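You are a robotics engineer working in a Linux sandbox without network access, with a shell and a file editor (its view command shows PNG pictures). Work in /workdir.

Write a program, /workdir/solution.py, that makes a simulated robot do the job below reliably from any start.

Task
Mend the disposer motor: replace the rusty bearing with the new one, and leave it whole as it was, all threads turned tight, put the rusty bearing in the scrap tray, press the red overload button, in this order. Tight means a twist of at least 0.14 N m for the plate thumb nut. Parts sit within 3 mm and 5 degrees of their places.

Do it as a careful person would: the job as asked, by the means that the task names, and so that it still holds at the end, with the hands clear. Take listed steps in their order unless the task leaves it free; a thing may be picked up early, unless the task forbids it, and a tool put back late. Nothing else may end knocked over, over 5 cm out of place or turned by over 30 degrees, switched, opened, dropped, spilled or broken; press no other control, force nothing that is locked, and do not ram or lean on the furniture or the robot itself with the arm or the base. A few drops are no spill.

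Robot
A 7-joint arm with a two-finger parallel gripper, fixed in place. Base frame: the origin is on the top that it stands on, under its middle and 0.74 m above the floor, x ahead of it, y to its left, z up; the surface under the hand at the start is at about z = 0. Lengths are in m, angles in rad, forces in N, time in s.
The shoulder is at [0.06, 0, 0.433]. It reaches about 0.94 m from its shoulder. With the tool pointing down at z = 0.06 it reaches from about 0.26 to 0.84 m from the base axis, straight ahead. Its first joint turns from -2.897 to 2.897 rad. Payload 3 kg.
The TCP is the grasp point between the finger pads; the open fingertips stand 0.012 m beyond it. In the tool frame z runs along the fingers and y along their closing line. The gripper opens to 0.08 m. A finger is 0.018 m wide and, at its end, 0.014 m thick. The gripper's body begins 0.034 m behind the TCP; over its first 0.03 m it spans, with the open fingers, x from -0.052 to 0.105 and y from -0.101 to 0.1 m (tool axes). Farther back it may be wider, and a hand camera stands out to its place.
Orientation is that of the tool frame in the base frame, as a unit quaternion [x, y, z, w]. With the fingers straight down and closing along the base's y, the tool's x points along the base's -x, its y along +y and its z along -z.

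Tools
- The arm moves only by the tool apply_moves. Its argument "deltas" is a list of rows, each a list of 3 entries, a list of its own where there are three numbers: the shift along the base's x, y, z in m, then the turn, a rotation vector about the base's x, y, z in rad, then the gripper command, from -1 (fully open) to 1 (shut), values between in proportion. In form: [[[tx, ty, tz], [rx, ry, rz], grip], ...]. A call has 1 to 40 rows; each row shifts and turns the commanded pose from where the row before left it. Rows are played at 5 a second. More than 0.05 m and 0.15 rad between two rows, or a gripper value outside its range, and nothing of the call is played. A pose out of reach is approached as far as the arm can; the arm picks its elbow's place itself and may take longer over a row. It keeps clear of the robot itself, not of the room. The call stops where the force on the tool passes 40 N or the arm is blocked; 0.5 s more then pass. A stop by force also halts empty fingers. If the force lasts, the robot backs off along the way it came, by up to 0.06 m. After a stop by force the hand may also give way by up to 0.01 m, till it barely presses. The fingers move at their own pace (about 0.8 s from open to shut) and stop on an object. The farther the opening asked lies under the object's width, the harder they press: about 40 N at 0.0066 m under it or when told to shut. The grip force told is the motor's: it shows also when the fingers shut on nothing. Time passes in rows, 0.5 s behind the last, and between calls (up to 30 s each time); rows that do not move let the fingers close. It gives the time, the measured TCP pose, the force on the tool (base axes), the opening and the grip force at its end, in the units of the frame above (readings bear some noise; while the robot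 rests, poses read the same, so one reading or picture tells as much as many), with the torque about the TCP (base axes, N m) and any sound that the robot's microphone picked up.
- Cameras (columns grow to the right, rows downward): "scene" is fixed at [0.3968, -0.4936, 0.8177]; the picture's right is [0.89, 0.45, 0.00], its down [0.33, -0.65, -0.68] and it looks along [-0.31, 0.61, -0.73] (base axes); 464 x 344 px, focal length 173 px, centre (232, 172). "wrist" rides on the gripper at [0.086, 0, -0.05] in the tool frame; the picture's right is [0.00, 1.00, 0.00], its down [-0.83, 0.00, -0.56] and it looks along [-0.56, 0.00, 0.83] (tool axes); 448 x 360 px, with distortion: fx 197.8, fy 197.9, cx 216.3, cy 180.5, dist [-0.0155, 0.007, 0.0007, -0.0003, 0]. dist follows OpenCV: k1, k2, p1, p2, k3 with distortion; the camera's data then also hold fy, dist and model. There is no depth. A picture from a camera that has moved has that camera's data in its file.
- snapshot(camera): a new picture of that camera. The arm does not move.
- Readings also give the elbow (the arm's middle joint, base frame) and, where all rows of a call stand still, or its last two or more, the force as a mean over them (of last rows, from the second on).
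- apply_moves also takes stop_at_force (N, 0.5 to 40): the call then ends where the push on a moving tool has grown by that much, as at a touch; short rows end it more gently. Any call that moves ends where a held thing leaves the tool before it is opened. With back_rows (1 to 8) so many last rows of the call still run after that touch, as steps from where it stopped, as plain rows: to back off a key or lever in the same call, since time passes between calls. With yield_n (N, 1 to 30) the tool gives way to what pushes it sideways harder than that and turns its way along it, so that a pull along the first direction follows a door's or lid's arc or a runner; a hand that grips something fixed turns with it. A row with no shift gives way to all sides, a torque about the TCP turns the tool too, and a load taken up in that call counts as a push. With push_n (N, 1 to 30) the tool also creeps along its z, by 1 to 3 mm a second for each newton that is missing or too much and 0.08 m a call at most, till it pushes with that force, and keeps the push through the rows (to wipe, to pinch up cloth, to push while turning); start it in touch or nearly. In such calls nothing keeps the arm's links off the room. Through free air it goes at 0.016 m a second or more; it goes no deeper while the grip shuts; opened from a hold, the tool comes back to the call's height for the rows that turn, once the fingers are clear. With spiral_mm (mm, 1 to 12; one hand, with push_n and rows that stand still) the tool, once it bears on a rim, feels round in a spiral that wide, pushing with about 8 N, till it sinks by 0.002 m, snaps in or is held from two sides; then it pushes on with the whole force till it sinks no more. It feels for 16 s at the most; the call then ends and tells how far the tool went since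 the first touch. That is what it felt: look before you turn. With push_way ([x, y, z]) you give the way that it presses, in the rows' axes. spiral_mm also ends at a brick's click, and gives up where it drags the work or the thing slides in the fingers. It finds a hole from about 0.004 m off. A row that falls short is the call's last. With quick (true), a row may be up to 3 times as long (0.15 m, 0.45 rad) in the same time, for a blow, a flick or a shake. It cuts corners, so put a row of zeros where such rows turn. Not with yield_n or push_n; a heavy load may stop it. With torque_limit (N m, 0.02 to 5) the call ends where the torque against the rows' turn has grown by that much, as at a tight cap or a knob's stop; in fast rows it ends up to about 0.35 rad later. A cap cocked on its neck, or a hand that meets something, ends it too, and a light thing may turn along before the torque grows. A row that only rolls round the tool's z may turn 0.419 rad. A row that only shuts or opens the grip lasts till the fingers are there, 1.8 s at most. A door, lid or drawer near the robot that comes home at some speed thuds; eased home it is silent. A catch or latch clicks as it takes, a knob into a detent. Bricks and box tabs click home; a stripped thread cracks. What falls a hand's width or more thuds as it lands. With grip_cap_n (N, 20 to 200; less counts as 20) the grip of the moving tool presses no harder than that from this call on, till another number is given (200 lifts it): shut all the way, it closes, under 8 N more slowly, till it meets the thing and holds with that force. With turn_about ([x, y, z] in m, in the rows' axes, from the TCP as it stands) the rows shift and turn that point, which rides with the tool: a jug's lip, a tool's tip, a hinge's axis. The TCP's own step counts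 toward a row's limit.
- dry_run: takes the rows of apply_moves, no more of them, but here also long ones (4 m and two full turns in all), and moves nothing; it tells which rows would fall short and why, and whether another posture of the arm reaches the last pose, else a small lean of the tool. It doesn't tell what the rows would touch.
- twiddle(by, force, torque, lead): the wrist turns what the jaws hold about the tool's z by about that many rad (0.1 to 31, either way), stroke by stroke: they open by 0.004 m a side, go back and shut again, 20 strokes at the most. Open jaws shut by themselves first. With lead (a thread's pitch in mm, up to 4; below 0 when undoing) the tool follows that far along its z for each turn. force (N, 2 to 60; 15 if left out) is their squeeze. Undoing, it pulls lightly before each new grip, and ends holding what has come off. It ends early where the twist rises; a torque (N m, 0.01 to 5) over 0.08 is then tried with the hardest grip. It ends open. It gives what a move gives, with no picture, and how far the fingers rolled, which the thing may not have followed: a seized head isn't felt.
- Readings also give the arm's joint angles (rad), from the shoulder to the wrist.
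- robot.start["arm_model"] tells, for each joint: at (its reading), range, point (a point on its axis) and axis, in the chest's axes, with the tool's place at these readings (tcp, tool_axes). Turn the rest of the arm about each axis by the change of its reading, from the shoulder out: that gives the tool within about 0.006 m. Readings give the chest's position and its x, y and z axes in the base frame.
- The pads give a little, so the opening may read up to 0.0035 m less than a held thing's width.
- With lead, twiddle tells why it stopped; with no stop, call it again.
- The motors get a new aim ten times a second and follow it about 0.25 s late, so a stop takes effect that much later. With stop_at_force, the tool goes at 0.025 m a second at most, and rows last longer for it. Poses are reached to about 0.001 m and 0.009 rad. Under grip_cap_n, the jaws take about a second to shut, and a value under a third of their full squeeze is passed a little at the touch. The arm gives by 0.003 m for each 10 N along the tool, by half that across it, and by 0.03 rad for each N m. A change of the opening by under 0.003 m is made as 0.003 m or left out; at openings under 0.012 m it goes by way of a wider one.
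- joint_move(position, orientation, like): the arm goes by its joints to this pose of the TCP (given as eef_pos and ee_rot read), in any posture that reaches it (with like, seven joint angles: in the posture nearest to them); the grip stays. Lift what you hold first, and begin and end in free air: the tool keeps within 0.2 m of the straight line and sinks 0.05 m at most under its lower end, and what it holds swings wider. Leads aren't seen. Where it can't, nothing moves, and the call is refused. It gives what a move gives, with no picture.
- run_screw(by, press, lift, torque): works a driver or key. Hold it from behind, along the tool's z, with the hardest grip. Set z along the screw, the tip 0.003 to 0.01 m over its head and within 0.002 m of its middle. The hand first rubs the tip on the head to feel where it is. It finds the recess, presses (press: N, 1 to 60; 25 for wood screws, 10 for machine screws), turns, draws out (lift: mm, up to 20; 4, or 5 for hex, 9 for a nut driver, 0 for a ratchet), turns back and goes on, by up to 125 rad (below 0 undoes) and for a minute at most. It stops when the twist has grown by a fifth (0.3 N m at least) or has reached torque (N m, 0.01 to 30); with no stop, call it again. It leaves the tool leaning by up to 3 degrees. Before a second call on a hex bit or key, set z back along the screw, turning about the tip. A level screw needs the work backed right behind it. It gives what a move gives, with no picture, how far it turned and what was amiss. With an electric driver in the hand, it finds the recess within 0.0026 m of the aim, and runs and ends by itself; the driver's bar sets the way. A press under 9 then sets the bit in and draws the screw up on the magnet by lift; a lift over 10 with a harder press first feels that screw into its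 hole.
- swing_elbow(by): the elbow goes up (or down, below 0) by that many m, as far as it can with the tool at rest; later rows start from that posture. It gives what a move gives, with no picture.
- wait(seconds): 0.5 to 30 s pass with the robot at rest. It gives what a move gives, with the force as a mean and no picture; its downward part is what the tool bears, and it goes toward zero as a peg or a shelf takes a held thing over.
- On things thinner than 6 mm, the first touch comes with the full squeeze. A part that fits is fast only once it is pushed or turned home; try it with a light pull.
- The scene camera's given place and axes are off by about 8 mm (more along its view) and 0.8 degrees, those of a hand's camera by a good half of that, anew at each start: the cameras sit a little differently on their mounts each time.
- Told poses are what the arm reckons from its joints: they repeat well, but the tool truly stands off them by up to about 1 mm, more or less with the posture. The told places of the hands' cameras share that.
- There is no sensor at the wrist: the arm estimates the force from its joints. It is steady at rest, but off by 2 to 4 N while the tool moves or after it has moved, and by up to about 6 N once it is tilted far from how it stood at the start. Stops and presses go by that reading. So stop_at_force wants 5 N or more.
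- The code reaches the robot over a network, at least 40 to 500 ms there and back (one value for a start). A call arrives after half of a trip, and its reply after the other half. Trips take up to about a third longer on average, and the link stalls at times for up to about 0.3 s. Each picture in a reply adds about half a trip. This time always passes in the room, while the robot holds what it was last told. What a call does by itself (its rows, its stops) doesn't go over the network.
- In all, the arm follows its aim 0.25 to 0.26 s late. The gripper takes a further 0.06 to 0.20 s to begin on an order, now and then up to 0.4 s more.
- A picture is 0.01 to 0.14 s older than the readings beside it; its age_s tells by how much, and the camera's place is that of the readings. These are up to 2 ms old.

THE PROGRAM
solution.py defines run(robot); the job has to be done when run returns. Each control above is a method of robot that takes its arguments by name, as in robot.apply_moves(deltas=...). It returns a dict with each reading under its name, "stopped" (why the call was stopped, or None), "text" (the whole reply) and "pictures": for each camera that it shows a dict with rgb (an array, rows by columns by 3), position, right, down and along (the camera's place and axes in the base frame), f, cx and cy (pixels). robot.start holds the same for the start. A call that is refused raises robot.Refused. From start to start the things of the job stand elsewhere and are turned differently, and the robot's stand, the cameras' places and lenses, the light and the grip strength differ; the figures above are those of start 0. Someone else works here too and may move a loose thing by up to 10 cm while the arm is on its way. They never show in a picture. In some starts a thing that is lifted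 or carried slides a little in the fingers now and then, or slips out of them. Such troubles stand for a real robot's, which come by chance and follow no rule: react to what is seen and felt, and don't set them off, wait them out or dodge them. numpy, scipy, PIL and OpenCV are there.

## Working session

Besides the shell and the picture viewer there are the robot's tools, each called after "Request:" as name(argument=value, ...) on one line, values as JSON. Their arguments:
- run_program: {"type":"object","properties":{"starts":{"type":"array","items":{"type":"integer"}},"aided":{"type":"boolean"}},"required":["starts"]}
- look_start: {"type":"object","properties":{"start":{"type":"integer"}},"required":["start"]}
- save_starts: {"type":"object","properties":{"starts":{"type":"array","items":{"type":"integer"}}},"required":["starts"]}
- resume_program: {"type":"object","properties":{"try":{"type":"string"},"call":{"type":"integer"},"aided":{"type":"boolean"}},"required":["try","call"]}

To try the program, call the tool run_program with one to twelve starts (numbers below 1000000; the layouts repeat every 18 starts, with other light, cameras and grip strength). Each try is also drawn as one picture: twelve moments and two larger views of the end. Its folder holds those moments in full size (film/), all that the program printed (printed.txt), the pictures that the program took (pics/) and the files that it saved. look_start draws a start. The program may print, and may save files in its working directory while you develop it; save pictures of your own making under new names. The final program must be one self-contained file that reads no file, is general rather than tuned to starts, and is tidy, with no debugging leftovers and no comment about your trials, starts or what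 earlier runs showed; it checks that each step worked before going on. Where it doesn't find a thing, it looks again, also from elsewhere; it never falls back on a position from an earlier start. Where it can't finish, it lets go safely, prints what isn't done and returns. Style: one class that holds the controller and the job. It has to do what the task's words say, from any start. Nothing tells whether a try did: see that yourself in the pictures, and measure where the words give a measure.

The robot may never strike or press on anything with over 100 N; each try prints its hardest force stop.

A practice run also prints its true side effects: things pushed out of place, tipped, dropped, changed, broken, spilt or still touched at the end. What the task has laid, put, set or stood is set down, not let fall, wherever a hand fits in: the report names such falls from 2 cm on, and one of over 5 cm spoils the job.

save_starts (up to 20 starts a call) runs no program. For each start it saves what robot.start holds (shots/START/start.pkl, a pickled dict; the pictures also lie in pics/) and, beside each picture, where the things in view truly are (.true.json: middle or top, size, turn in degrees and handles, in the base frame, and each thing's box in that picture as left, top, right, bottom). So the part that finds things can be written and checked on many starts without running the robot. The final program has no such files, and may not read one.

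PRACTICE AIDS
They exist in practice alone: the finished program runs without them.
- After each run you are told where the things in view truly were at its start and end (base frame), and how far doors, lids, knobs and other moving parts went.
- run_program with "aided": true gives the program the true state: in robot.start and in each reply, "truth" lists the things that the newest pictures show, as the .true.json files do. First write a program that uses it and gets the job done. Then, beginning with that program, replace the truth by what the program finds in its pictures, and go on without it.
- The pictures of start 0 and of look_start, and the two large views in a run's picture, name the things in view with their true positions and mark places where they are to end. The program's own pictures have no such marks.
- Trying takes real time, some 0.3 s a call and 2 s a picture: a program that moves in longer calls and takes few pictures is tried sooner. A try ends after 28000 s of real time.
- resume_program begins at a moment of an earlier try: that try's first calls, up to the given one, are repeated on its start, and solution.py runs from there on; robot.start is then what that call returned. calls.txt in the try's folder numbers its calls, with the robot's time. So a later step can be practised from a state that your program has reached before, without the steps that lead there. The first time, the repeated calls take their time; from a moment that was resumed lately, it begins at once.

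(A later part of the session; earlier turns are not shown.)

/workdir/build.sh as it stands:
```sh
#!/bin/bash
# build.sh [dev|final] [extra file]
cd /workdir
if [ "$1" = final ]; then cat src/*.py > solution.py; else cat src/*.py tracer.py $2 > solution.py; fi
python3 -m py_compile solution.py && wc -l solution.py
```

```bash
cd /workdir && cat src/45_rescue.py src/50_job.py; cat tracer.py
```

```text
    # ------------------------------------------------------------------ getting a lost part back

    def search(self, item):
        """Looks for a part on the motor and all round it, nearest to where it was first; returns centre and axis."""
        name, last, middle = item["name"], item["pose"][:2], self.motor[:2]
        up = np.array([0, 0, PARTS[name]["height"] / 2])
        bearing, angle = np.arctan2(*(last - middle)[::-1]), self.polar(middle)[1]
        places = [middle] + [middle + 0.19 * self.heading(bearing + k * np.pi / 3) for k in range(6)]
        places += [last] * int(np.linalg.norm(last - middle) > 0.24)
        self.jaws(0.08)
        found = []
        for place in sorted(places, key=lambda place: np.linalg.norm(place - last)):
            height = TRANSIT if place is middle else 0.25
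            views = [self.look_down(place + 0.05 * self.heading(angle + k * np.pi / 1.5), height) for k in (1, 0, 2)]
            votes, pose = self.agreed_sighting(views, name, place, 0.25)
            if votes > 0.8 and self.lies_free(dict(item, pose=pose)):
                found.append((votes / 2.4, np.r_[pose[:2], 0] + up, self.unit(up)))
            if not found or found[-1][0] < SURE:
                found.append(self.locate(views, item, place, 0.17))
            if found[-1][0] >= SURE:
                break
        score, centre, axis = max(found, key=lambda result: result[0])
        if score < 0.6 * SURE:
            raise RuntimeError(f"the {name} was not found")
        item["pose"] = np.r_[centre - up, 0, 0, 0]
        return centre, axis

    def rescue_grips(self, item, centre, axis):
        """Ways to get the fingers round a part that lies askew: their merit, fingertip place, yaw and gap."""
        radius, half = PARTS[item["name"]]["width"] / 2, PARTS[item["name"]]["height"] / 2
        finger = np.stack(np.meshgrid(np.linspace(-1, 1, 7) * FINGER_HALF_WIDTH,
                                      np.linspace(0, FINGER_THICKNESS, 6)), -1).reshape(-1, 2)
        palm = np.stack(np.meshgrid(np.linspace(-0.022, 0.022, 9), np.linspace(-0.1, 0.1, 41)), -1).reshape(-1, 2)
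        for yaw in self.wrist_yaws(centre):
            frame = np.array([self.heading(yaw), self.heading(yaw + np.pi / 2)])
            facing = abs(frame[1] @ axis[:2])
            span = 2 * (radius * np.sqrt(1 - facing ** 2) + half * facing)
            highest = centre[2] + (0.6 * radius if facing > 0.9 else half * axis[2] * (facing < 0.4))
            doubt = (0.012 * facing * np.sqrt(1 - facing ** 2) + 0.001 * facing
                     + 0.004 * sum(abs(np.sin(yaw - other)) < 0.4 for other in self.missed_yaws(item)))
            for shift in (0, -0.003, 0.003, -0.006, 0.006):
                place = centre[:2] + shift * frame[0]
                lowest = centre[2] - 0.006
                if centre[2] > 0.1:
                    lowest = max(lowest, self.relief(place + palm @ frame, 0).max() - 0.045)
                for spare in (0.006, 0.009, SPARE_GAP):
                    fingers = finger + (0, (span + spare) / 2)
                    tip = max(lowest, self.relief(place + np.vstack([fingers, -fingers]) @ frame, 0).max() + 0.001)
                    merit = min(highest - tip, 0.006) + 0.2 * spare - 0.3 * abs(shift) - doubt
                    yield merit, np.r_[place, tip], yaw, span + spare

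    def rescue_ways(self, item, centre, axis):
        """The best few unlike ways to a part that lies askew: where to start, where to grip, and the gap."""
        if item["name"] == "plate" and axis[2] < np.cos(0.3):
            tilt, azimuth = np.arccos(axis[2]), np.arctan2(axis[1], axis[0])
            grip = centre + (PARTS["plate"]["grasp"] - PARTS["plate"]["height"] / 2 + 0.001) * axis
            return [(np.r_[grip + 0.055 * axis, yaw, lean], np.r_[grip, yaw, lean], PARTS["plate"]["width"] + SPARE_GAP)
                    for turn, lean in ((0, tilt), (np.pi, -tilt)) for yaw in self.wrist_yaws(centre, [azimuth + turn])]
        over_motor = centre[2] > 0.1
        grips = list(self.rescue_grips(item, centre, axis))
        leans = (0.0,) if over_motor else LEANS + STEEP_LEANS
        lift = (0, 0, PARTS[item["name"]]["grasp"] - FINGERTIP)
        ways = []
        for (merit, tip, yaw, gap), lean in sorted(((grip, lean) for grip in grips for lean in leans),
                                                   key=lambda pair: 0.003 * abs(pair[1]) - pair[0][0]):
            if merit < -0.012 or len(ways) > 11:
                break
            if all(abs(yaw - way[1][3]) > 0.25 or lean != way[1][4] for way in ways):
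                stance = self.grasping(item["name"], tip - lift, yaw, lean)
                start = stance - np.r_[self.attitude(yaw, lean).apply([0, 0, 0.045]), 0, 0]
                start[2] = max(start[2], (TRANSIT - 0.01) * over_motor)
                if over_motor or self.clearance(stance, 0) > 0.003 and self.clearance(start) > MARGIN:
                    ways.append((start, stance, gap))
        return ways

    def rescue(self, item, centre, axis):
        """Takes up a part that lies askew or in a tight place."""
        ways = self.rescue_ways(item, centre, axis)
        self.jaws(PARTS[item["name"]]["width"] + SPARE_GAP)
        reached = self.go_down([way[0] for way in ways], 0, stop_at_force=15)
        start, stance, gap = next(way for way in ways if way[0] is reached)
        self.jaws(gap)
        self.settle()
        self.glide(stance, step=0.003, stop_at_force=8)
        self.jaws(0)
        width = self.state["finger_gap"]
        if width < 0.007 or not self.glide(start, step=0.004, stop_at_force=15):
            self.jaws(min(gap, width + 0.02))
            self.go(start)
            raise RuntimeError(f"the {item['name']} could not be lifted")
        self.lying = [other for other in self.lying if other is not item]
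        self.held, self.askew = item["name"], self.tool.inv().apply(axis)
        self.rise()

    def lay_flat(self):
        """Lets a rescued part down onto the bench, leaning so that it comes to lie on its face."""
        name = self.held
        lean = max(np.linspace(-0.4, 0.7, 12),
                   key=lambda lean: abs(self.attitude(0, lean).apply(self.askew)[2]) - 0.01 * abs(lean))
        height = 0.03 + PARTS[name]["circles"][0][3] * np.hypot(*self.attitude(0, lean).apply(self.askew)[:2])
        self.glide(np.r_[self.aim[:4], lean])
        self.go_down((stance for spot in self.free_spots(name) for stance in self.roomiest(
            name, [np.r_[spot, height, yaw, lean] for yaw in self.wrist_yaws(spot)])), 0.01)
        self.touch(0.0)
        self.jaws(self.state["finger_gap"] + SPARE_GAP)
        self.note_lying(name, np.r_[self.tcp, 0, 0, 0], lost=True)
        self.rise()

    def lies_free(self, item):
        """Whether a part lies on the bench, clear of the motor and the other parts, and was not missed there."""
        place, radius = item["pose"][:3], PARTS[item["name"]]["circles"][0][3]
        crowded = any(np.linalg.norm((other - place)[:2]) < radius + PARTS[name]["circles"][0][3] + 0.004
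                      for name, other in self.known_parts())
        return (place[2] < 0.009 and np.linalg.norm((self.motor[:3] - place)[:2]) > 0.15 + 0.4 * radius
                and not crowded and not self.missed_yaws(item))

    def recover(self):
        """Brings the hand up, and sees to it that a lost part lies flat on the bench at a known place."""
        if self.gap == 0 and not self.held:
            self.jaws(self.state["finger_gap"] + SPARE_GAP)
        self.rise()
        self.straighten()
        for _ in range(5):
            if self.held and self.askew is not None:
                self.lay_flat()
            item = next((item for item in self.lying if item["lost"]), None)
            if not item:
                return
            centre, axis = self.search(item)
            if axis[2] > np.cos(0.35) and self.lies_free(item):
                item["pose"][2], item["lost"] = 0.0, False
            else:
                self.try_for(item, self.rescue, centre, axis)
        raise RuntimeError("a part does not come to lie flat")

    # ------------------------------------------------------------------ the job

    def seat_yaw(self, seat):
        """The hand's yaw at a seat: square to the plate's boss, or with the fingers clear of the posts."""
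        if seat == "plate":
            turns = np.array([self.aim[3] - self.held_pose()[3]] if self.held else [0, np.pi])
        elif "stud" in seat:
            turns = np.array([np.pi * (seat == "near stud"), np.pi / 2, -np.pi / 2])
        else:
            turns = np.arctan2(BUTTON[1], BUTTON[0]) + np.array([0, np.pi])
        easy = self.polar(self.seat(seat))[1] + np.mean(WRIST_TURN)
        return easy + min((self.motor[3] + turns - easy + np.pi) % (2 * np.pi) - np.pi, key=abs)

    def go_over(self, seat):
        """Goes over a seat and measures the motor's place from there; returns the view."""
        for _ in range(3):
            self.travel([*self.seat(seat)[:2], TRANSIT, self.seat_yaw(seat), 0])
            view = self.look()
            if self.held == "plate" or self.check_motor(view):
                return view
        raise RuntimeError("the motor's place could not be measured")

    def seated(self, seat, name):
        """Whether the part is seen on its seat, level and at the right height."""
        view = self.go_over(seat)
        pose = np.r_[self.seat(seat), self.motor[3], 0, 0]
        fitted, _, share = self.fit([view], PARTS[name], pose, [0.0005, 0.0005, 0.002, 0.03 * (seat == "plate"), 0, 0])
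        return share > (0.25 if name == "collar" else 0.42) and np.linalg.norm(fitted[:3] - pose[:3]) < 0.002

    def doubt(self, seat):
        """After a failed grip at a seat: takes the part for lost unless it is seen there."""
        name = self.fitted[seat]
        self.jaws(PARTS[name]["width"] + SPARE_GAP)
        self.rise()
        if not self.seated(seat, name):
            del self.fitted[seat]
            self.note_lying(name, np.r_[self.seat(seat), 0, 0, 0], lost=True)
        raise RuntimeError(f"the {name} was not gripped on its seat")

    def stroke(self, seat, direction, height):
        """Winds the open hand back, grips the nut at this height and turns it; returns the turn."""
        start, end = STROKE[::direction]
        self.jaws(PARTS["nut"]["width"] + 0.008)
        self.roll(start)
        self.go(self.at_height(height))
        self.jaws(0)
        if not self.gripping("nut"):
            self.doubt(seat)
        if direction > 0:
            self.go(self.at_height(height - THREAD_PITCH))
        return self.roll(end)

    def unscrew(self, seat):
        """Turns the nut between the fingers until a light pull lifts it; ends holding it."""
        bottom, risen = self.aim[2], 0.0
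        while risen < 2 * THREAD_RUN:
            risen += self.stroke(seat, -1, bottom + min(risen, THREAD_RUN)) / (2 * np.pi) * THREAD_PITCH
            if risen > THREAD_RUN + THREAD_PITCH and not self.touch(self.aim[2] + 0.008, 8, 0.001):
                return
        raise RuntimeError("a thumb nut did not come off")

    def tighten(self, seat):
        """Runs the nut between the fingers down, until it is twice found to bear the tightening twist."""
        bottom = self.seat(seat)[2] + PARTS["nut"]["grasp"]
        left, proofs = THREAD_RUN, 0
        while left > -THREAD_RUN:
            left -= self.stroke(seat, 1, bottom + max(left, THREAD_PITCH)) / (2 * np.pi) * THREAD_PITCH
            if left < 0:
                self.jaws(PARTS["nut"]["width"] + 0.008)
                self.roll(np.mean(STROKE) - 0.7)
                self.state = self.robot.twiddle(by=1.4, force=25, torque=TIGHT_TORQUE)
                proofs = proofs + 1 if "torque asked" in (self.state["stopped"] or "") else 0
                place, self.gap = self.aim[:3], self.state["finger_gap"]
                self.follow_arm()
                self.go(np.r_[place, self.aim[3], 0])
                if proofs == 2:
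                    return
        raise RuntimeError("a thumb nut did not get tight")

    def take_off(self, seat):
        """Takes the part off a seat and lays it aside."""
        if seat in self.fitted:
            name = self.fitted[seat]
            self.jaws(PARTS[name]["width"] + SPARE_GAP)
            self.go_over(seat)
            pose = np.r_[self.seat(seat), self.motor[3], 0, 0]
            stance = self.grasping(name, pose, self.seat_yaw(seat))
            self.go(np.r_[stance[:2], POST_TOP + FINGERTIP + 0.01, stance[3:]])
            self.settle()
            if self.touch(stance[2], 8) and self.tcp[2] > stance[2] + 0.003:
                self.doubt(seat)
            self.settle()
            if name == "nut":
                self.unscrew(seat)
                pose[:3] = self.tcp - (0, 0, PARTS[name]["grasp"])
            self.jaws(0)
            if not self.gripping(name):
                self.doubt(seat)
            self.note_hold(name, pose)
            del self.fitted[seat]
            if not self.glide(self.at_height(POST_TOP + FINGERTIP + 0.012), step=0.005, stop_at_force=20):
                self.fitted[seat] = name
                self.jaws(PARTS[name]["width"] + SPARE_GAP)
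                raise RuntimeError(f"the {name} sticks")
            self.go(self.at_height(TRANSIT))
        if self.held:
            self.lay_aside()

    def thread_on(self, seat):
        """Lowers the held part over its post, feeling for it at a catch; returns its height over the seat."""
        def height():
            return self.held_pose()[2] - self.seat(seat)[2]

        depth = THREAD_RUN if self.held == "nut" else 0.0
        force = 6 if self.held == "nut" else 10
        self.touch(self.aim[2] - height() - 0.005, force)
        for _ in range(2):
            if height() < depth + 0.003:
                break
            self.play(self.still(3), push_n=force, spiral_mm=4)
            self.follow_arm()
            if height() > depth + 0.003:
                self.touch(self.aim[2] - height() - 0.005, force)
        return height() - depth

    def put_on(self, seat, name):
        """Fetches a part and seats it; a nut is also turned tight."""
        if seat in self.fitted:
            self.take_off(seat)
        if self.held:
            self.lay_aside()
        if name == "plate":
            self.go_over(seat)
        self.pick(name)
        if abs(self.carrying(self.tcp, 0)[4]) > 0.1:
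            self.lay_aside()
            self.pick(name)
        self.check_hold(self.go_over(seat))
        self.go(self.carrying(np.r_[self.seat(seat)[:2], POST_TOP + 0.008], self.seat_yaw(seat)))
        view = self.look()
        if name != "plate" and not self.check_motor(view):
            raise RuntimeError("the motor has moved")
        self.check_hold(view)
        self.go(self.carrying(np.r_[self.seat(seat)[:2], POST_TOP + 0.005], self.seat_yaw(seat)))
        self.settle(0.0002)
        if self.thread_on(seat) > 0.003:
            raise RuntimeError(f"the {name} did not go down onto its seat")
        self.fitted[seat] = name
        if name == "nut":
            self.tighten(seat)
        self.jaws(PARTS[name]["width"] + SPARE_GAP)
        self.go(self.at_height(TRANSIT))
        if not self.seated(seat, name):
            raise RuntimeError(f"the {name} is not seen on its seat")

    def go_over_tray(self):
        """Goes over the scrap tray and measures its place, looking round for it if it is gone."""
        outward = self.heading(self.polar(self.motor)[1])
        last = self.tray["middle"] if self.tray else self.motor[:2] + 0.24 * outward
        sideways = 0.12 * outward[::-1] * (1, -1)
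        for place, height in ((last, TRANSIT), (last, 0.33), (last + sideways, 0.33), (last - sideways, 0.33)):
            radius, angle = self.polar(place)
            self.travel([*SHOULDER + min(radius, 0.7) * self.heading(angle), height, angle, 0])
            tray = self.find_tray(self.look(), place, 0.3)
            if tray:
                self.tray = tray
                return
        raise RuntimeError("the scrap tray was not found")

    def scrap(self):
        """Sets the rusty bearing down in the scrap tray."""
        if not self.held:
            self.pick("rusty bearing")
        self.go_over_tray()
        outward = self.heading(self.polar(self.tray["middle"])[1])
        self.set_down([np.r_[self.tray["middle"] + shift * outward, TRAY_FLOOR] for shift in (0, -0.02, 0.02)])
        self.go_over_tray()
        if np.linalg.norm(self.lying[-1]["pose"][:2] - self.tray["middle"]) > 0.04:
            raise RuntimeError("the rusty bearing is not in the scrap tray")

    def press_button(self):
        """Presses the overload button home with the end of one finger, until it clicks."""
        self.go_over("plate")
        self.jaws(0)
        button = self.placed(self.motor, BUTTON)
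        place = button[:2] + FINGER_THICKNESS / 2 * self.heading(self.aim[3] + np.pi / 2)
        self.go(np.r_[place, button[2] + FINGERTIP + 0.004, self.aim[3:]])
        self.settle()
        self.touch(button[2] + FINGERTIP - BUTTON_TRAVEL - 0.002, 15, 0.001)
        clicked = "click" in self.state["text"]
        self.go(self.at_height(TRANSIT))
        if not clicked:
            raise RuntimeError("the button did not click")

    def steps(self):
        yield "find the motor and the trays", self.survey
        for seat in ("near stud", "far stud", "plate", "collar", "bearing"):
            yield f"take off the {self.fitted[seat]}", lambda seat=seat: self.take_off(seat)
        for seat, name in (("bearing", "new bearing"), ("collar", "collar"), ("plate", "plate"),
                           ("near stud", "nut"), ("far stud", "nut")):
            yield f"fit the {name}", lambda seat=seat, name=name: self.put_on(seat, name)
        yield "put the rusty bearing in the scrap tray", self.scrap
        yield "press the overload button", self.press_button

    def attempt(self, step):
        """Does a step, starting it over after a mishap; returns the last trouble if it never works."""
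        trouble = None
        for _ in range(8):
            try:
                self.recover()
                step()
                return None
            except (RuntimeError, self.robot.Refused) as error:
                trouble = error
        return trouble

    def withdraw(self):
        """Lays down whatever is still held and takes the hand away."""
        if self.held:
            self.lay_aside()
        self.jaws(0.08)
        self.go(self.at_height(0.33))

    def mend(self):
        steps = list(self.steps())
        for done, (_, step) in enumerate(steps):
            trouble = self.attempt(step)
            if trouble:
                print(f"Stopped because {trouble}. Not done:", "; ".join(label for label, _ in steps[done:]))
                break
        else:
            print("The motor is mended, the rusty bearing is scrapped and the button is pressed.")
        self.lying = [item for item in self.lying if not item["lost"]]
        self.attempt(self.withdraw)


def run(robot):
    MotorMender(robot).mend()


# ---- development tracer
import pickle as _pk, traceback as _tb
_LOG = open("log.txt", "w"); _LOOKS = []; _DEPTH = [0]; _N = [0]; _TRUTH = [None]
def _fmt(v):
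        if "lab" in v: return "view%d" % v.get("n", -1)
        if "circles" in v: return "shape"
        return "{" + ",".join(f"{k}:{_fmt(x)}" for k, x in v.items()) + "}"
    if isinstance(v, np.ndarray): return "[" + " ".join("%.4f" % x for x in v.ravel()[:9]) + "]"
    if isinstance(v, (list, tuple)): return "(" + ",".join(_fmt(x) for x in v[:6]) + ")"
    if isinstance(v, (float, np.floating)): return "%.4g" % v
    return str(v)[:160]
def _say(*a): print(" " * _DEPTH[0] + " ".join(map(str, a)), file=_LOG, flush=True)
class _Robot:
    def __init__(s, r, m): s._r = r; s._m = m; s.start = r.start; s.Refused = r.Refused
    def __getattr__(s, name):
        def call(**k):
            r = getattr(s._r, name)(**k); _N[0] += 1
            if name == "snapshot":
                M = s._m[0]
                _LOOKS.append(dict(n=_N[0], state={a: b for a, b in M.state.items() if a not in ("pictures", "truth")}, mount=M.mount.copy(), motor=None if M.motor is None else M.motor.copy(), held=M.held, hold=M.hold, fitted=dict(M.fitted), lying=[dict(i, misses=list(i["misses"])) for i in M.lying], truth=r.get("truth")))
                tr = [(t["name"][-14:], t.get("centre"), t.get("yaw")) + ((t["tilt"],) if t.get("tilt") else ()) for t in r.get("truth") or [] if not any(w in t["name"] for w in ("leaflet", "shirt"))]
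                _say(f"#{_N[0]} snap", *tr)
            elif name == "dry_run":
                _say(f"#{_N[0]} dry", r["text"][:110].replace("\n", " "))
            else:
                opt = {a: b for a, b in k.items() if a != "deltas"}
                txt = [l for l in r["text"].split("\n") if l.strip() and not l.startswith(("chest", "elbow", "joint", "clock", "eef_pos", "ee_rot", "force:", "torque:", "finger_gap", "gripper_force", "mean force", "stops so"))]
                _say(f"#{_N[0]} {name[:5]} t={r['clock']:.0f} n={len(k.get('deltas', []))} {opt or ''} p={_fmt(np.array(r['eef_pos']))} f={np.round(r['force'], 1).tolist()} tz={r['torque'][2]:.2f} gap={r['finger_gap']} j={np.round(r['joint angles'], 1).tolist()}".replace(", ", ","), *txt)
            return r
        return call
def _wrap(name, both):
    f = getattr(MotorMender, name)
    def g(self, *a, **k):
        if both: _say(">", name, *[_fmt(x) for x in a if not hasattr(x, "__next__")])
        _DEPTH[0] += both
        try: r = f(self, *a, **k)
        except Exception as e:
            _say("!!", name, repr(e)); raise
        finally: _DEPTH[0] -= both
        if name == "look": r["n"] = _N[0]
        elif name == "fit":
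            if _DEPTH[0] < 50: _say("fit", _fmt(a[0]), "d=", np.round((r[0] - a[2]) * 1000, 1).tolist(), "%.2f" % r[2])
        elif name == "check_hold": _say("< check_hold", r, np.round(self.hold[0] * 1000, 1), np.round(self.hold[1][:2, 2], 3))
        elif r is not None: _say("<", name, _fmt(r))
        return r
    setattr(MotorMender, name, g)
_sight = MotorMender.sightings
def _quiet(self, *a, **k):
    _DEPTH[0] += 50
    try: r = _sight(self, *a, **k)
    finally: _DEPTH[0] -= 50
    _say("sightings", _fmt(a[0]), _fmt(r)); return r
MotorMender.sightings = _quiet
for _n in "survey calibrate take_off put_on close_on set_down search thread_on scrap press_button seated unscrew take_up rescue lay_flat doubt tighten".split():
    if hasattr(MotorMender, _n): _wrap(_n, 1)
for _n in "look fit check_hold go_down locate agreed_sighting".split(): _wrap(_n, 0)
def run(robot):
    box = []
    M = MotorMender(_Robot(robot, box)); box.append(M)
    try: (globals().get("experiment") or MotorMender.mend)(M)
    except Exception as e:
        _say(_tb.format_exc()); print("EXC", repr(e)[:150])
    _say("mount", _fmt(M.mount))
    _pk.dump(_LOOKS, open("looks.pkl", "wb"))
```

```bash
cd /workdir && ./build.sh dev && cat lg.sh ev.sh
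```

```text
1625 solution.py
#!/bin/bash
# lg.sh run [n last lines] [width]
awk '/Traceback/{exit} {print}' /workdir/runs/$1/log.txt | sed -e 's/apply //' -e "s/'stop_at_force'/saf/" -e 's/the force on the tool changed by as much as was asked.*/TOUCH/' -e "s/ 0.0000 0.0000/ 0 0/g" -e "s/('disposer motor'/(mot/; s/('otor end plate'/(pl/; s/('late thumb nut'/(nut/g; s/('verload button'[^)]*)//; s/('jam scrap'[^)]*)//" | tail -${2:-40} | cut -c1-${3:-220}
#!/bin/bash
# ev.sh run : the recovery events
grep -E "R drop|< locate|< agreed|> rescue|!! (take_off|put_on|rescue|search|scrap|press|survey|lay_flat)|> lay_flat|> doubt|Traceback|Error:|passed its limit" /workdir/runs/$1/log.txt | grep -v "slipped out" | grep -v "agreed_sighting (0," | sed -E -e 's/^ *//' -e 's/> rescue.*/RESC/' -e 's/.*passed its limit at ([0-9]+).*/FORCE\1/' -e 's/< agreed_sighting \(([0-9.]{1,4}).*/A\1/' -e 's/< locate \(([0-9.]{4})[0-9]*,\[([-0-9.]+) ([-0-9.]+) ([-0-9.]{5})[0-9]*\],\[[-0-9.]+ [-0-9.]+ ([0-9.]{4})[0-9]*\]\)/L\1,z\4,a\5/' -e 's/RuntimeError//' -e 's/> lay_flat/LAY/' -e 's/R drop/\n  drop/' | tr '\n' ' ' | sed 's/   drop/\n drop/g' | cut -c1-${2:-400}; echo
```

Request:
run_program(starts=[37,38,39,42,43,44,45,46,47,49,52,53])

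```text
start 37: the program ran to its end; ended at 1084 s after 623 calls; force stops 0; side effects: none; picture: runs/024_start37/film.png
truly, at the start (base frame, m): jammed disposer motor middle [0.46, 0.064, 0.083], turned -6.0 degrees; new bearing middle [0.256, 0.088, 0.01], turned 1.0 degrees; motor end plate middle [0.46, 0.064, 0.16], turned -6.0 degrees; plate thumb nut middle [0.391, 0.071, 0.16], turned -6.0 degrees; plate thumb nut middle [0.528, 0.057, 0.16], turned -6.0 degrees; jam scrap top [0.665, 0.113, 0.004], turned -21.0 degrees; red overload button middle [0.484, 0.009, 0.153], slid to -0.0 (shut 0.0, open 0.004)
truly, at the end (base frame, m): jammed disposer motor middle [0.459, 0.063, 0.083], turned -6.0 degrees; motor end plate middle [0.459, 0.063, 0.16], turned -6.0 degrees; plate thumb nut middle [0.39, 0.07, 0.16], turned 84.0 degrees; plate thumb nut middle [0.527, 0.056, 0.16], turned -93.0 degrees; rusty bearing middle [0.666, 0.113, 0.01], turned -58.0 degrees; jam scrap top [0.665, 0.113, 0.004], turned -21.0 degrees; red overload button middle [0.483, 0.008, 0.153], slid to -0.0 (shut 0.0, open 0.004); scrap tray middle [0.665, 0.113, 0.011], turned -21.0 degrees; spare bearing tray middle [0.256, 0.088, 0.006], turned 1.0 degrees
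truly, parts that move: red overload button slides from 0 (shut) to 4 (open) mm: -0 at the start, -0 to 4 on the way, -0 at the end
The motor is mended, the rusty bearing is scrapped and the button is pressed.

start 38: the program ran to its end; ended at 1086 s after 628 calls; force stops 0; side effects: none; picture: runs/024_start38/film.png
truly, at the start (base frame, m): jammed disposer motor middle [0.272, 0.494, 0.083], turned 55.0 degrees; new bearing middle [0.057, 0.248, 0.01], turned 36.0 degrees; motor end plate middle [0.272, 0.494, 0.16], turned 55.0 degrees; plate thumb nut middle [0.232, 0.438, 0.16], turned 55.0 degrees; plate thumb nut middle [0.312, 0.55, 0.16], turned 55.0 degrees; jam scrap top [0.371, 0.698, 0.004], turned 66.0 degrees
truly, at the end (base frame, m): jammed disposer motor middle [0.272, 0.493, 0.083], turned 55.0 degrees; motor end plate middle [0.272, 0.494, 0.16], turned 55.0 degrees; plate thumb nut middle [0.232, 0.437, 0.16], turned -62.0 degrees; plate thumb nut middle [0.312, 0.55, 0.16], turned -29.0 degrees; rusty bearing middle [0.369, 0.696, 0.01], turned 6.0 degrees; jam scrap top [0.371, 0.698, 0.004], turned 66.0 degrees; red overload button middle [0.332, 0.488, 0.153], slid to -0.0 (shut 0.0, open 0.004); scrap tray middle [0.371, 0.698, 0.011], turned 66.0 degrees
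truly, parts that move: red overload button slides from 0 (shut) to 4 (open) mm: -0 at the start, -0 to 4 on the way, -0 at the end
The motor is mended, the rusty bearing is scrapped and the button is pressed.

start 39: the program ran to its end; ended at 1062 s after 659 calls; force stops 0; side effects: none; picture: runs/024_start39/film.png
truly, at the start (base frame, m): jammed disposer motor middle [0.48, 0.222, 0.083], turned -4.0 degrees; new bearing middle [0.219, 0.144, 0.01], turned 2.0 degrees; motor end plate middle [0.48, 0.222, 0.16], turned -4.0 degrees; plate thumb nut middle [0.411, 0.226, 0.16], turned -4.0 degrees; plate thumb nut middle [0.549, 0.217, 0.16], turned -4.0 degrees; jam scrap top [0.713, 0.228, 0.004], turned -20.0 degrees; red overload button middle [0.507, 0.168, 0.153], slid to -0.0 (shut 0.0, open 0.004)
truly, at the end (base frame, m): jammed disposer motor middle [0.481, 0.22, 0.083], turned -4.0 degrees; motor end plate middle [0.481, 0.22, 0.16], turned -5.0 degrees; plate thumb nut middle [0.412, 0.225, 0.16], turned -89.0 degrees; plate thumb nut middle [0.549, 0.215, 0.16], turned -15.0 degrees; rusty bearing middle [0.713, 0.228, 0.01], turned -58.0 degrees; jam scrap top [0.713, 0.228, 0.004], turned -20.0 degrees; red overload button middle [0.507, 0.166, 0.153], slid to -0.0 (shut 0.0, open 0.004); scrap tray middle [0.713, 0.228, 0.011], turned -20.0 degrees; disposer motor leaflet middle [0.735, 0.458, 0.133], turned -6.0 degrees; spare bearing tray middle [0.219, 0.144, 0.006], turned 2.0 degrees; blue work t-shirt middle [0.352, 0.477, 0.04], its own corners (two of the hem, then the upper outer ends) [[0.342, 0.36, 0.002], [0.333, 0.488, 0.002], [0.456, 0.376, 0.002], [0.281, 0.404, 0.001]], the middle of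 its top edge [0.376, 0.61, 0.005], 13% lying open
truly, parts that move: red overload button slides from 0 (shut) to 4 (open) mm: -0 at the start, -0 to 4 on the way, -0 at the end
The motor is mended, the rusty bearing is scrapped and the button is pressed.

start 42: the program ran to its end; ended at 1013 s after 601 calls; force stops 0; side effects: none; picture: runs/024_start42/film.png
truly, at the start (base frame, m): jammed disposer motor middle [0.174, 0.466, 0.083], turned -14.0 degrees; new bearing middle [0.044, 0.246, 0.01], turned 24.0 degrees; motor end plate middle [0.174, 0.466, 0.16], turned -14.0 degrees; plate thumb nut middle [0.107, 0.482, 0.16], turned -14.0 degrees; plate thumb nut middle [0.242, 0.45, 0.16], turned -14.0 degrees; jam scrap top [0.364, 0.692, 0.004], turned 55.0 degrees; blue work t-shirt middle [-0.089, 0.586, 0.04], its own corners (two of the hem, then the upper outer ends) [[-0.013, 0.496, 0.002], [-0.11, 0.58, 0.002], [0.056, 0.588, 0.002], [-0.087, 0.484, 0.001]], the middle of its top edge [-0.166, 0.697, 0.005], 13% lying open
truly, at the end (base frame, m): jammed disposer motor middle [0.175, 0.466, 0.083], turned -14.0 degrees; motor end plate middle [0.175, 0.466, 0.16], turned -14.0 degrees; plate thumb nut middle [0.108, 0.482, 0.16], turned -119.0 degrees; plate thumb nut middle [0.242, 0.449, 0.16], turned 156.0 degrees; rusty bearing middle [0.363, 0.692, 0.01], turned -6.0 degrees; jam scrap top [0.364, 0.692, 0.004], turned 55.0 degrees; red overload button middle [0.191, 0.408, 0.153], slid to -0.0 (shut 0.0, open 0.004); spare bearing tray middle [0.044, 0.246, 0.006], turned 24.0 degrees; blue work t-shirt middle [-0.089, 0.586, 0.04], its own corners (two of the hem, then the upper outer ends)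 [[-0.013, 0.496, 0.002], [-0.11, 0.58, 0.002], [0.056, 0.588, 0.002], [-0.087, 0.484, 0.001]], the middle of its top edge [-0.166, 0.697, 0.005], 13% lying open
truly, parts that move: red overload button slides from 0 (shut) to 4 (open) mm: -0 at the start, -0 to 4 on the way, -0 at the end
The motor is mended, the rusty bearing is scrapped and the button is pressed.

start 43: the program ran to its end; ended at 1084 s after 586 calls; force stops 0; side effects: none; picture: runs/024_start43/film.png
truly, at the start (base frame, m): jammed disposer motor middle [0.505, 0.115, 0.083], turned -5.0 degrees; new bearing middle [0.284, 0.132, 0.01], turned -34.0 degrees; motor end plate middle [0.505, 0.115, 0.16], turned -5.0 degrees; plate thumb nut middle [0.436, 0.12, 0.16], turned -5.0 degrees; plate thumb nut middle [0.574, 0.109, 0.16], turned -5.0 degrees; jam scrap top [0.779, 0.049, 0.004], turned 31.0 degrees; red overload button middle [0.531, 0.06, 0.153], slid to -0.0 (shut 0.0, open 0.004)
truly, at the end (base frame, m): jammed disposer motor middle [0.505, 0.115, 0.083], turned -5.0 degrees; motor end plate middle [0.505, 0.115, 0.16], turned -5.0 degrees; plate thumb nut middle [0.436, 0.12, 0.16], turned -101.0 degrees; plate thumb nut middle [0.574, 0.109, 0.16], turned 91.0 degrees; rusty bearing middle [0.78, 0.05, 0.01], turned -69.0 degrees; jam scrap top [0.779, 0.049, 0.004], turned 31.0 degrees; red overload button middle [0.531, 0.061, 0.153], slid to -0.0 (shut 0.0, open 0.004); scrap tray middle [0.779, 0.049, 0.011], turned 31.0 degrees; spare bearing tray middle [0.284, 0.132, 0.006], turned -34.0 degrees; disposer motor leaflet middle [0.757, 0.336, 0.133], turned 0.0 degrees; blue work t-shirt middle [0.402, 0.377, 0.04], its own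 corners (two of the hem, then the upper outer ends) [[0.392, 0.26, 0.002], [0.383, 0.388, 0.002], [0.506, 0.276, 0.002], [0.331, 0.304, 0.001]], the middle of its top edge [0.426, 0.51, 0.005], 13% lying open
truly, parts that move: red overload button slides from 0 (shut) to 4 (open) mm: -0 at the start, -0 to 4 on the way, -0 at the end
The motor is mended, the rusty bearing is scrapped and the button is pressed.

start 44: the program ran to its end; ended at 1180 s after 568 calls; force stops 0; side effects: none; picture: runs/024_start44/film.png
truly, at the start (base frame, m): jammed disposer motor middle [0.523, 0.099, 0.083], turned -55.0 degrees; new bearing middle [0.239, 0.109, 0.01], turned -17.0 degrees; motor end plate middle [0.523, 0.099, 0.16], turned -55.0 degrees; plate thumb nut middle [0.483, 0.155, 0.16], turned -55.0 degrees; plate thumb nut middle [0.563, 0.043, 0.16], turned -55.0 degrees; jam scrap top [0.753, 0.209, 0.004], turned 5.0 degrees; red overload button middle [0.498, 0.044, 0.153], slid to -0.0 (shut 0.0, open 0.004)
truly, at the end (base frame, m): jammed disposer motor middle [0.523, 0.099, 0.083], turned -54.0 degrees; motor end plate middle [0.523, 0.1, 0.16], turned -55.0 degrees; plate thumb nut middle [0.483, 0.155, 0.16], turned -177.0 degrees; plate thumb nut middle [0.563, 0.043, 0.16], turned 151.0 degrees; rusty bearing middle [0.754, 0.21, 0.01], turned -52.0 degrees; jam scrap top [0.753, 0.209, 0.004], turned 5.0 degrees; red overload button middle [0.498, 0.044, 0.153], slid to -0.0 (shut 0.0, open 0.004); spare bearing tray middle [0.239, 0.109, 0.006], turned -17.0 degrees; scrap tray middle [0.753, 0.209, 0.011], turned 5.0 degrees
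truly, parts that move: red overload button slides from 0 (shut) to 4 (open) mm: -0 at the start, -0 to 4 on the way, -0 at the end
The motor is mended, the rusty bearing is scrapped and the button is pressed.

start 45: the program ran to its end; ended at 1038 s after 578 calls; force stops 0; side effects: none; picture: runs/024_start45/film.png
truly, at the start (base frame, m): jammed disposer motor middle [0.411, -0.142, 0.083], turned -64.0 degrees; new bearing middle [0.3, 0.056, 0.01], turned -16.0 degrees; motor end plate middle [0.411, -0.142, 0.16], turned -64.0 degrees; plate thumb nut middle [0.381, -0.08, 0.16], turned -64.0 degrees; plate thumb nut middle [0.442, -0.203, 0.16], turned -64.0 degrees; jam scrap top [0.627, -0.295, 0.004], turned -14.0 degrees; red overload button middle [0.378, -0.191, 0.153], slid to -0.0 (shut 0.0, open 0.004)
truly, at the end (base frame, m): jammed disposer motor middle [0.412, -0.142, 0.083], turned -64.0 degrees; motor end plate middle [0.412, -0.142, 0.16], turned -64.0 degrees; plate thumb nut middle [0.382, -0.08, 0.16], turned 153.0 degrees; plate thumb nut middle [0.442, -0.204, 0.16], turned -143.0 degrees; rusty bearing middle [0.627, -0.295, 0.01], turned -97.0 degrees; jam scrap top [0.627, -0.295, 0.004], turned -14.0 degrees; red overload button middle [0.378, -0.191, 0.153], slid to -0.0 (shut 0.0, open 0.004); spare bearing tray middle [0.3, 0.056, 0.006], turned -16.0 degrees; scrap tray middle [0.627, -0.295, 0.011], turned -14.0 degrees
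truly, parts that move: red overload button slides from 0 (shut) to 4 (open) mm: -0 at the start, -0 to 4 on the way, -0 at the end
The motor is mended, the rusty bearing is scrapped and the button is pressed.

start 46: the program ran to its end; ended at 1764 s after 900 calls; force stops 1, the hardest at 54 N; side effects: none; picture: runs/024_start46/film.png
truly, at the start (base frame, m): jammed disposer motor middle [0.399, 0.15, 0.083], turned -6.0 degrees; new bearing middle [0.203, 0.156, 0.01], turned -4.0 degrees; motor end plate middle [0.399, 0.15, 0.16], turned -6.0 degrees; plate thumb nut middle [0.33, 0.157, 0.16], turned -6.0 degrees; plate thumb nut middle [0.467, 0.143, 0.16], turned -6.0 degrees; jam scrap top [0.629, 0.212, 0.004], turned -47.0 degrees
truly, at the end (base frame, m): jammed disposer motor middle [0.396, 0.152, 0.083], turned -7.0 degrees; motor end plate middle [0.396, 0.153, 0.16], turned -7.0 degrees; plate thumb nut middle [0.328, 0.16, 0.16], turned -128.0 degrees; plate thumb nut middle [0.465, 0.144, 0.16], turned -82.0 degrees; rusty bearing middle [0.628, 0.213, 0.01], turned -61.0 degrees; jam scrap top [0.629, 0.212, 0.004], turned -47.0 degrees; red overload button middle [0.42, 0.097, 0.153], slid to -0.0 (shut 0.0, open 0.004); spare bearing tray middle [0.203, 0.156, 0.006], turned -4.0 degrees; scrap tray middle [0.629, 0.212, 0.011], turned -47.0 degrees; blue work t-shirt middle [0.352, 0.427, 0.04], its own corners (two of the hem, then the upper outer ends) [[0.342, 0.31, 0.002], [0.333, 0.438, 0.002], [0.456, 0.326, 0.002], [0.281, 0.354, 0.001]], the middle of its top edge [0.376, 0.561, 0.005], 13% lying open
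truly, parts that move: red overload button slides from 0 (shut) to 4 (open) mm: -0 at the start, -0 to 4 on the way, -0 at the end
The motor is mended, the rusty bearing is scrapped and the button is pressed.

start 47: the program ran to its end; ended at 1170 s after 617 calls; force stops 0; side effects: none; picture: runs/024_start47/film.png
truly, at the start (base frame, m): jammed disposer motor middle [0.276, 0.47, 0.083], turned 64.0 degrees; new bearing middle [-0.009, 0.279, 0.01], turned 51.0 degrees; motor end plate middle [0.276, 0.47, 0.16], turned 64.0 degrees; plate thumb nut middle [0.246, 0.408, 0.16], turned 64.0 degrees; plate thumb nut middle [0.306, 0.532, 0.16], turned 64.0 degrees; jam scrap top [0.432, 0.621, 0.004], turned 45.0 degrees; blue work t-shirt middle [-0.089, 0.586, 0.04], its own corners (two of the hem, then the upper outer ends) [[-0.013, 0.496, 0.002], [-0.11, 0.58, 0.002], [0.056, 0.588, 0.002], [-0.087, 0.485, 0.001]], the middle of its top edge [-0.166, 0.697, 0.005], 13% lying open
truly, at the end (base frame, m): jammed disposer motor middle [0.277, 0.469, 0.083], turned 64.0 degrees; motor end plate middle [0.277, 0.47, 0.16], turned 64.0 degrees; plate thumb nut middle [0.247, 0.407, 0.16], turned -16.0 degrees; plate thumb nut middle [0.307, 0.532, 0.16], turned -31.0 degrees; rusty bearing middle [0.431, 0.622, 0.01], turned -11.0 degrees; jam scrap top [0.432, 0.621, 0.004], turned 45.0 degrees; red overload button middle [0.337, 0.474, 0.153], slid to -0.0 (shut 0.0, open 0.004); scrap tray middle [0.432, 0.621, 0.011], turned 45.0 degrees
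truly, parts that move: red overload button slides from 0 (shut) to 4 (open) mm: -0 at the start, -0 to 4 on the way, -0 at the end
The motor is mended, the rusty bearing is scrapped and the button is pressed.

start 49: the program ran to its end; ended at 1073 s after 624 calls; force stops 1, the hardest at 40 N; side effects: none; picture: runs/024_start49/film.png
truly, at the start (base frame, m): jammed disposer motor middle [0.407, 0.145, 0.083], turned 2.0 degrees; new bearing middle [0.198, 0.175, 0.01], turned 3.0 degrees; motor end plate middle [0.407, 0.145, 0.16], turned 2.0 degrees; plate thumb nut middle [0.338, 0.143, 0.16], turned 2.0 degrees; plate thumb nut middle [0.476, 0.148, 0.16], turned 2.0 degrees; jam scrap top [0.65, 0.169, 0.004], turned 8.0 degrees; grinding chamber leaflet middle [0.465, 0.579, 0.813], turned 0.0 degrees
truly, at the end (base frame, m): jammed disposer motor middle [0.406, 0.146, 0.083], turned 2.0 degrees; motor end plate middle [0.407, 0.146, 0.16], turned 2.0 degrees; plate thumb nut middle [0.337, 0.144, 0.16], turned -83.0 degrees; plate thumb nut middle [0.475, 0.149, 0.16], turned -81.0 degrees; rusty bearing middle [0.651, 0.169, 0.01], turned -43.0 degrees; jam scrap top [0.65, 0.169, 0.004], turned 8.0 degrees; red overload button middle [0.438, 0.096, 0.153], slid to -0.0 (shut 0.0, open 0.004); scrap tray middle [0.65, 0.169, 0.011], turned 8.0 degrees; spare bearing tray middle [0.198, 0.175, 0.006], turned 3.0 degrees
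truly, parts that move: red overload button slides from 0 (shut) to 4 (open) mm: -0 at the start, -0 to 4 on the way, -0 at the end
The motor is mended, the rusty bearing is scrapped and the button is pressed.

start 52: the program ran to its end; ended at 1109 s after 642 calls; force stops 1, the hardest at 45 N; side effects: none; picture: runs/024_start52/film.png
truly, at the start (base frame, m): jammed disposer motor middle [0.173, 0.391, 0.083], turned 48.0 degrees; new bearing middle [-0.028, 0.307, 0.01], turned 62.0 degrees; motor end plate middle [0.173, 0.391, 0.16], turned 48.0 degrees; plate thumb nut middle [0.127, 0.34, 0.16], turned 48.0 degrees; plate thumb nut middle [0.219, 0.442, 0.16], turned 48.0 degrees; jam scrap top [0.326, 0.572, 0.004], turned 31.0 degrees
truly, at the end (base frame, m): jammed disposer motor middle [0.172, 0.386, 0.083], turned 49.0 degrees; motor end plate middle [0.172, 0.386, 0.16], turned 48.0 degrees; plate thumb nut middle [0.126, 0.334, 0.16], turned 117.0 degrees; plate thumb nut middle [0.217, 0.438, 0.16], turned -59.0 degrees; rusty bearing middle [0.326, 0.573, 0.01], turned -11.0 degrees; jam scrap top [0.326, 0.572, 0.004], turned 31.0 degrees; red overload button middle [0.231, 0.375, 0.153], slid to -0.0 (shut 0.0, open 0.004); scrap tray middle [0.326, 0.572, 0.011], turned 31.0 degrees; spare bearing tray middle [-0.028, 0.307, 0.006], turned 62.0 degrees
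truly, parts that move: red overload button slides from 0 (shut) to 4 (open) mm: -0 at the start, -0 to 4 on the way, -0 at the end
The motor is mended, the rusty bearing is scrapped and the button is pressed.

start 53: the program ran to its end; ended at 1221 s after 669 calls; force stops 0; side effects: none; picture: runs/024_start53/film.png
truly, at the start (base frame, m): jammed disposer motor middle [0.52, 0.153, 0.083], turned -31.0 degrees; new bearing middle [0.297, 0.208, 0.01], turned 5.0 degrees; motor end plate middle [0.52, 0.153, 0.16], turned -31.0 degrees; plate thumb nut middle [0.461, 0.188, 0.16], turned -31.0 degrees; plate thumb nut middle [0.579, 0.117, 0.16], turned -31.0 degrees; jam scrap top [0.745, 0.098, 0.004], turned 4.0 degrees; red overload button middle [0.519, 0.093, 0.153], slid to -0.0 (shut 0.0, open 0.004)
truly, at the end (base frame, m): jammed disposer motor middle [0.519, 0.152, 0.083], turned -31.0 degrees; motor end plate middle [0.52, 0.152, 0.16], turned -31.0 degrees; plate thumb nut middle [0.578, 0.116, 0.16], turned -145.0 degrees; plate thumb nut middle [0.46, 0.188, 0.16], turned 24.0 degrees; jam scrap top [0.745, 0.098, 0.004], turned 4.0 degrees; red overload button middle [0.518, 0.092, 0.153], slid to -0.0 (shut 0.0, open 0.004); scrap tray middle [0.745, 0.098, 0.011], turned 4.0 degrees; spare bearing tray middle [0.297, 0.208, 0.006], turned 5.0 degrees
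truly, parts that move: red overload button slides from 0 (shut) to 4 (open) mm: -0 at the start, -0 to 4 on the way, -0 at the end
The motor is mended, the rusty bearing is scrapped and the button is pressed.
```

```bash
cd /workdir; for s in 37 38 39 42 43 44 45 46 47 49 52 53; do echo "== $s: $(grep -c 'slipped out' runs/024_start$s/log.txt) $(grep -E '^ *!! (take_off|put_on|scrap|press_button|survey|rescue|search|lay_flat)' runs/024_start$s/log.txt | sed -e 's/RuntimeError//' -e 's/^ *//' | tr '\n' ';' | cut -c1-700)"; ./ev.sh 024_start$s 600; done
```

```text
== 37: 0 
A1.85 

== 38: 0 
A0.46 A2.37 

== 39: 5 !! take_off ('the nut slipped out of the fingers');!! put_on ('the plate slipped out of the fingers');
A1.34 A2.76 L0.63,z0.010,a0.99 

== 42: 0 
A0.81 

== 43: 0 
A2.73 

== 44: 0 
A1.86 

== 45: 0 
A1.54 

== 46: 1 !! put_on ('a thumb nut did not get tight');!! put_on ('the nut slipped out of the fingers');
A1.48 FORCE54 !! put_on ('a thumb nut did not get tight') A2.68 

== 47: 0 
A1.62 

== 49: 0 
A1.29 FORCE40 

== 52: 2 !! put_on ('the collar does not lie flat');!! put_on ('the collar slipped out of the fingers');
A1.29 !! put_on ('the collar does not lie flat') A2.80 A2.88 FORCE45 

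== 53: 4 !! take_off ('the nut slipped out of the fingers');!! take_off ('the rusty bearing slipped out of the fingers');!! put_on ('the nut slipped out of the fingers');
A1.53 L0.82,z0.165,a0.99 RESC LAY A2.76 L0.53,z0.129,a0.99 RESC LAY A2.48 A2.65 
```

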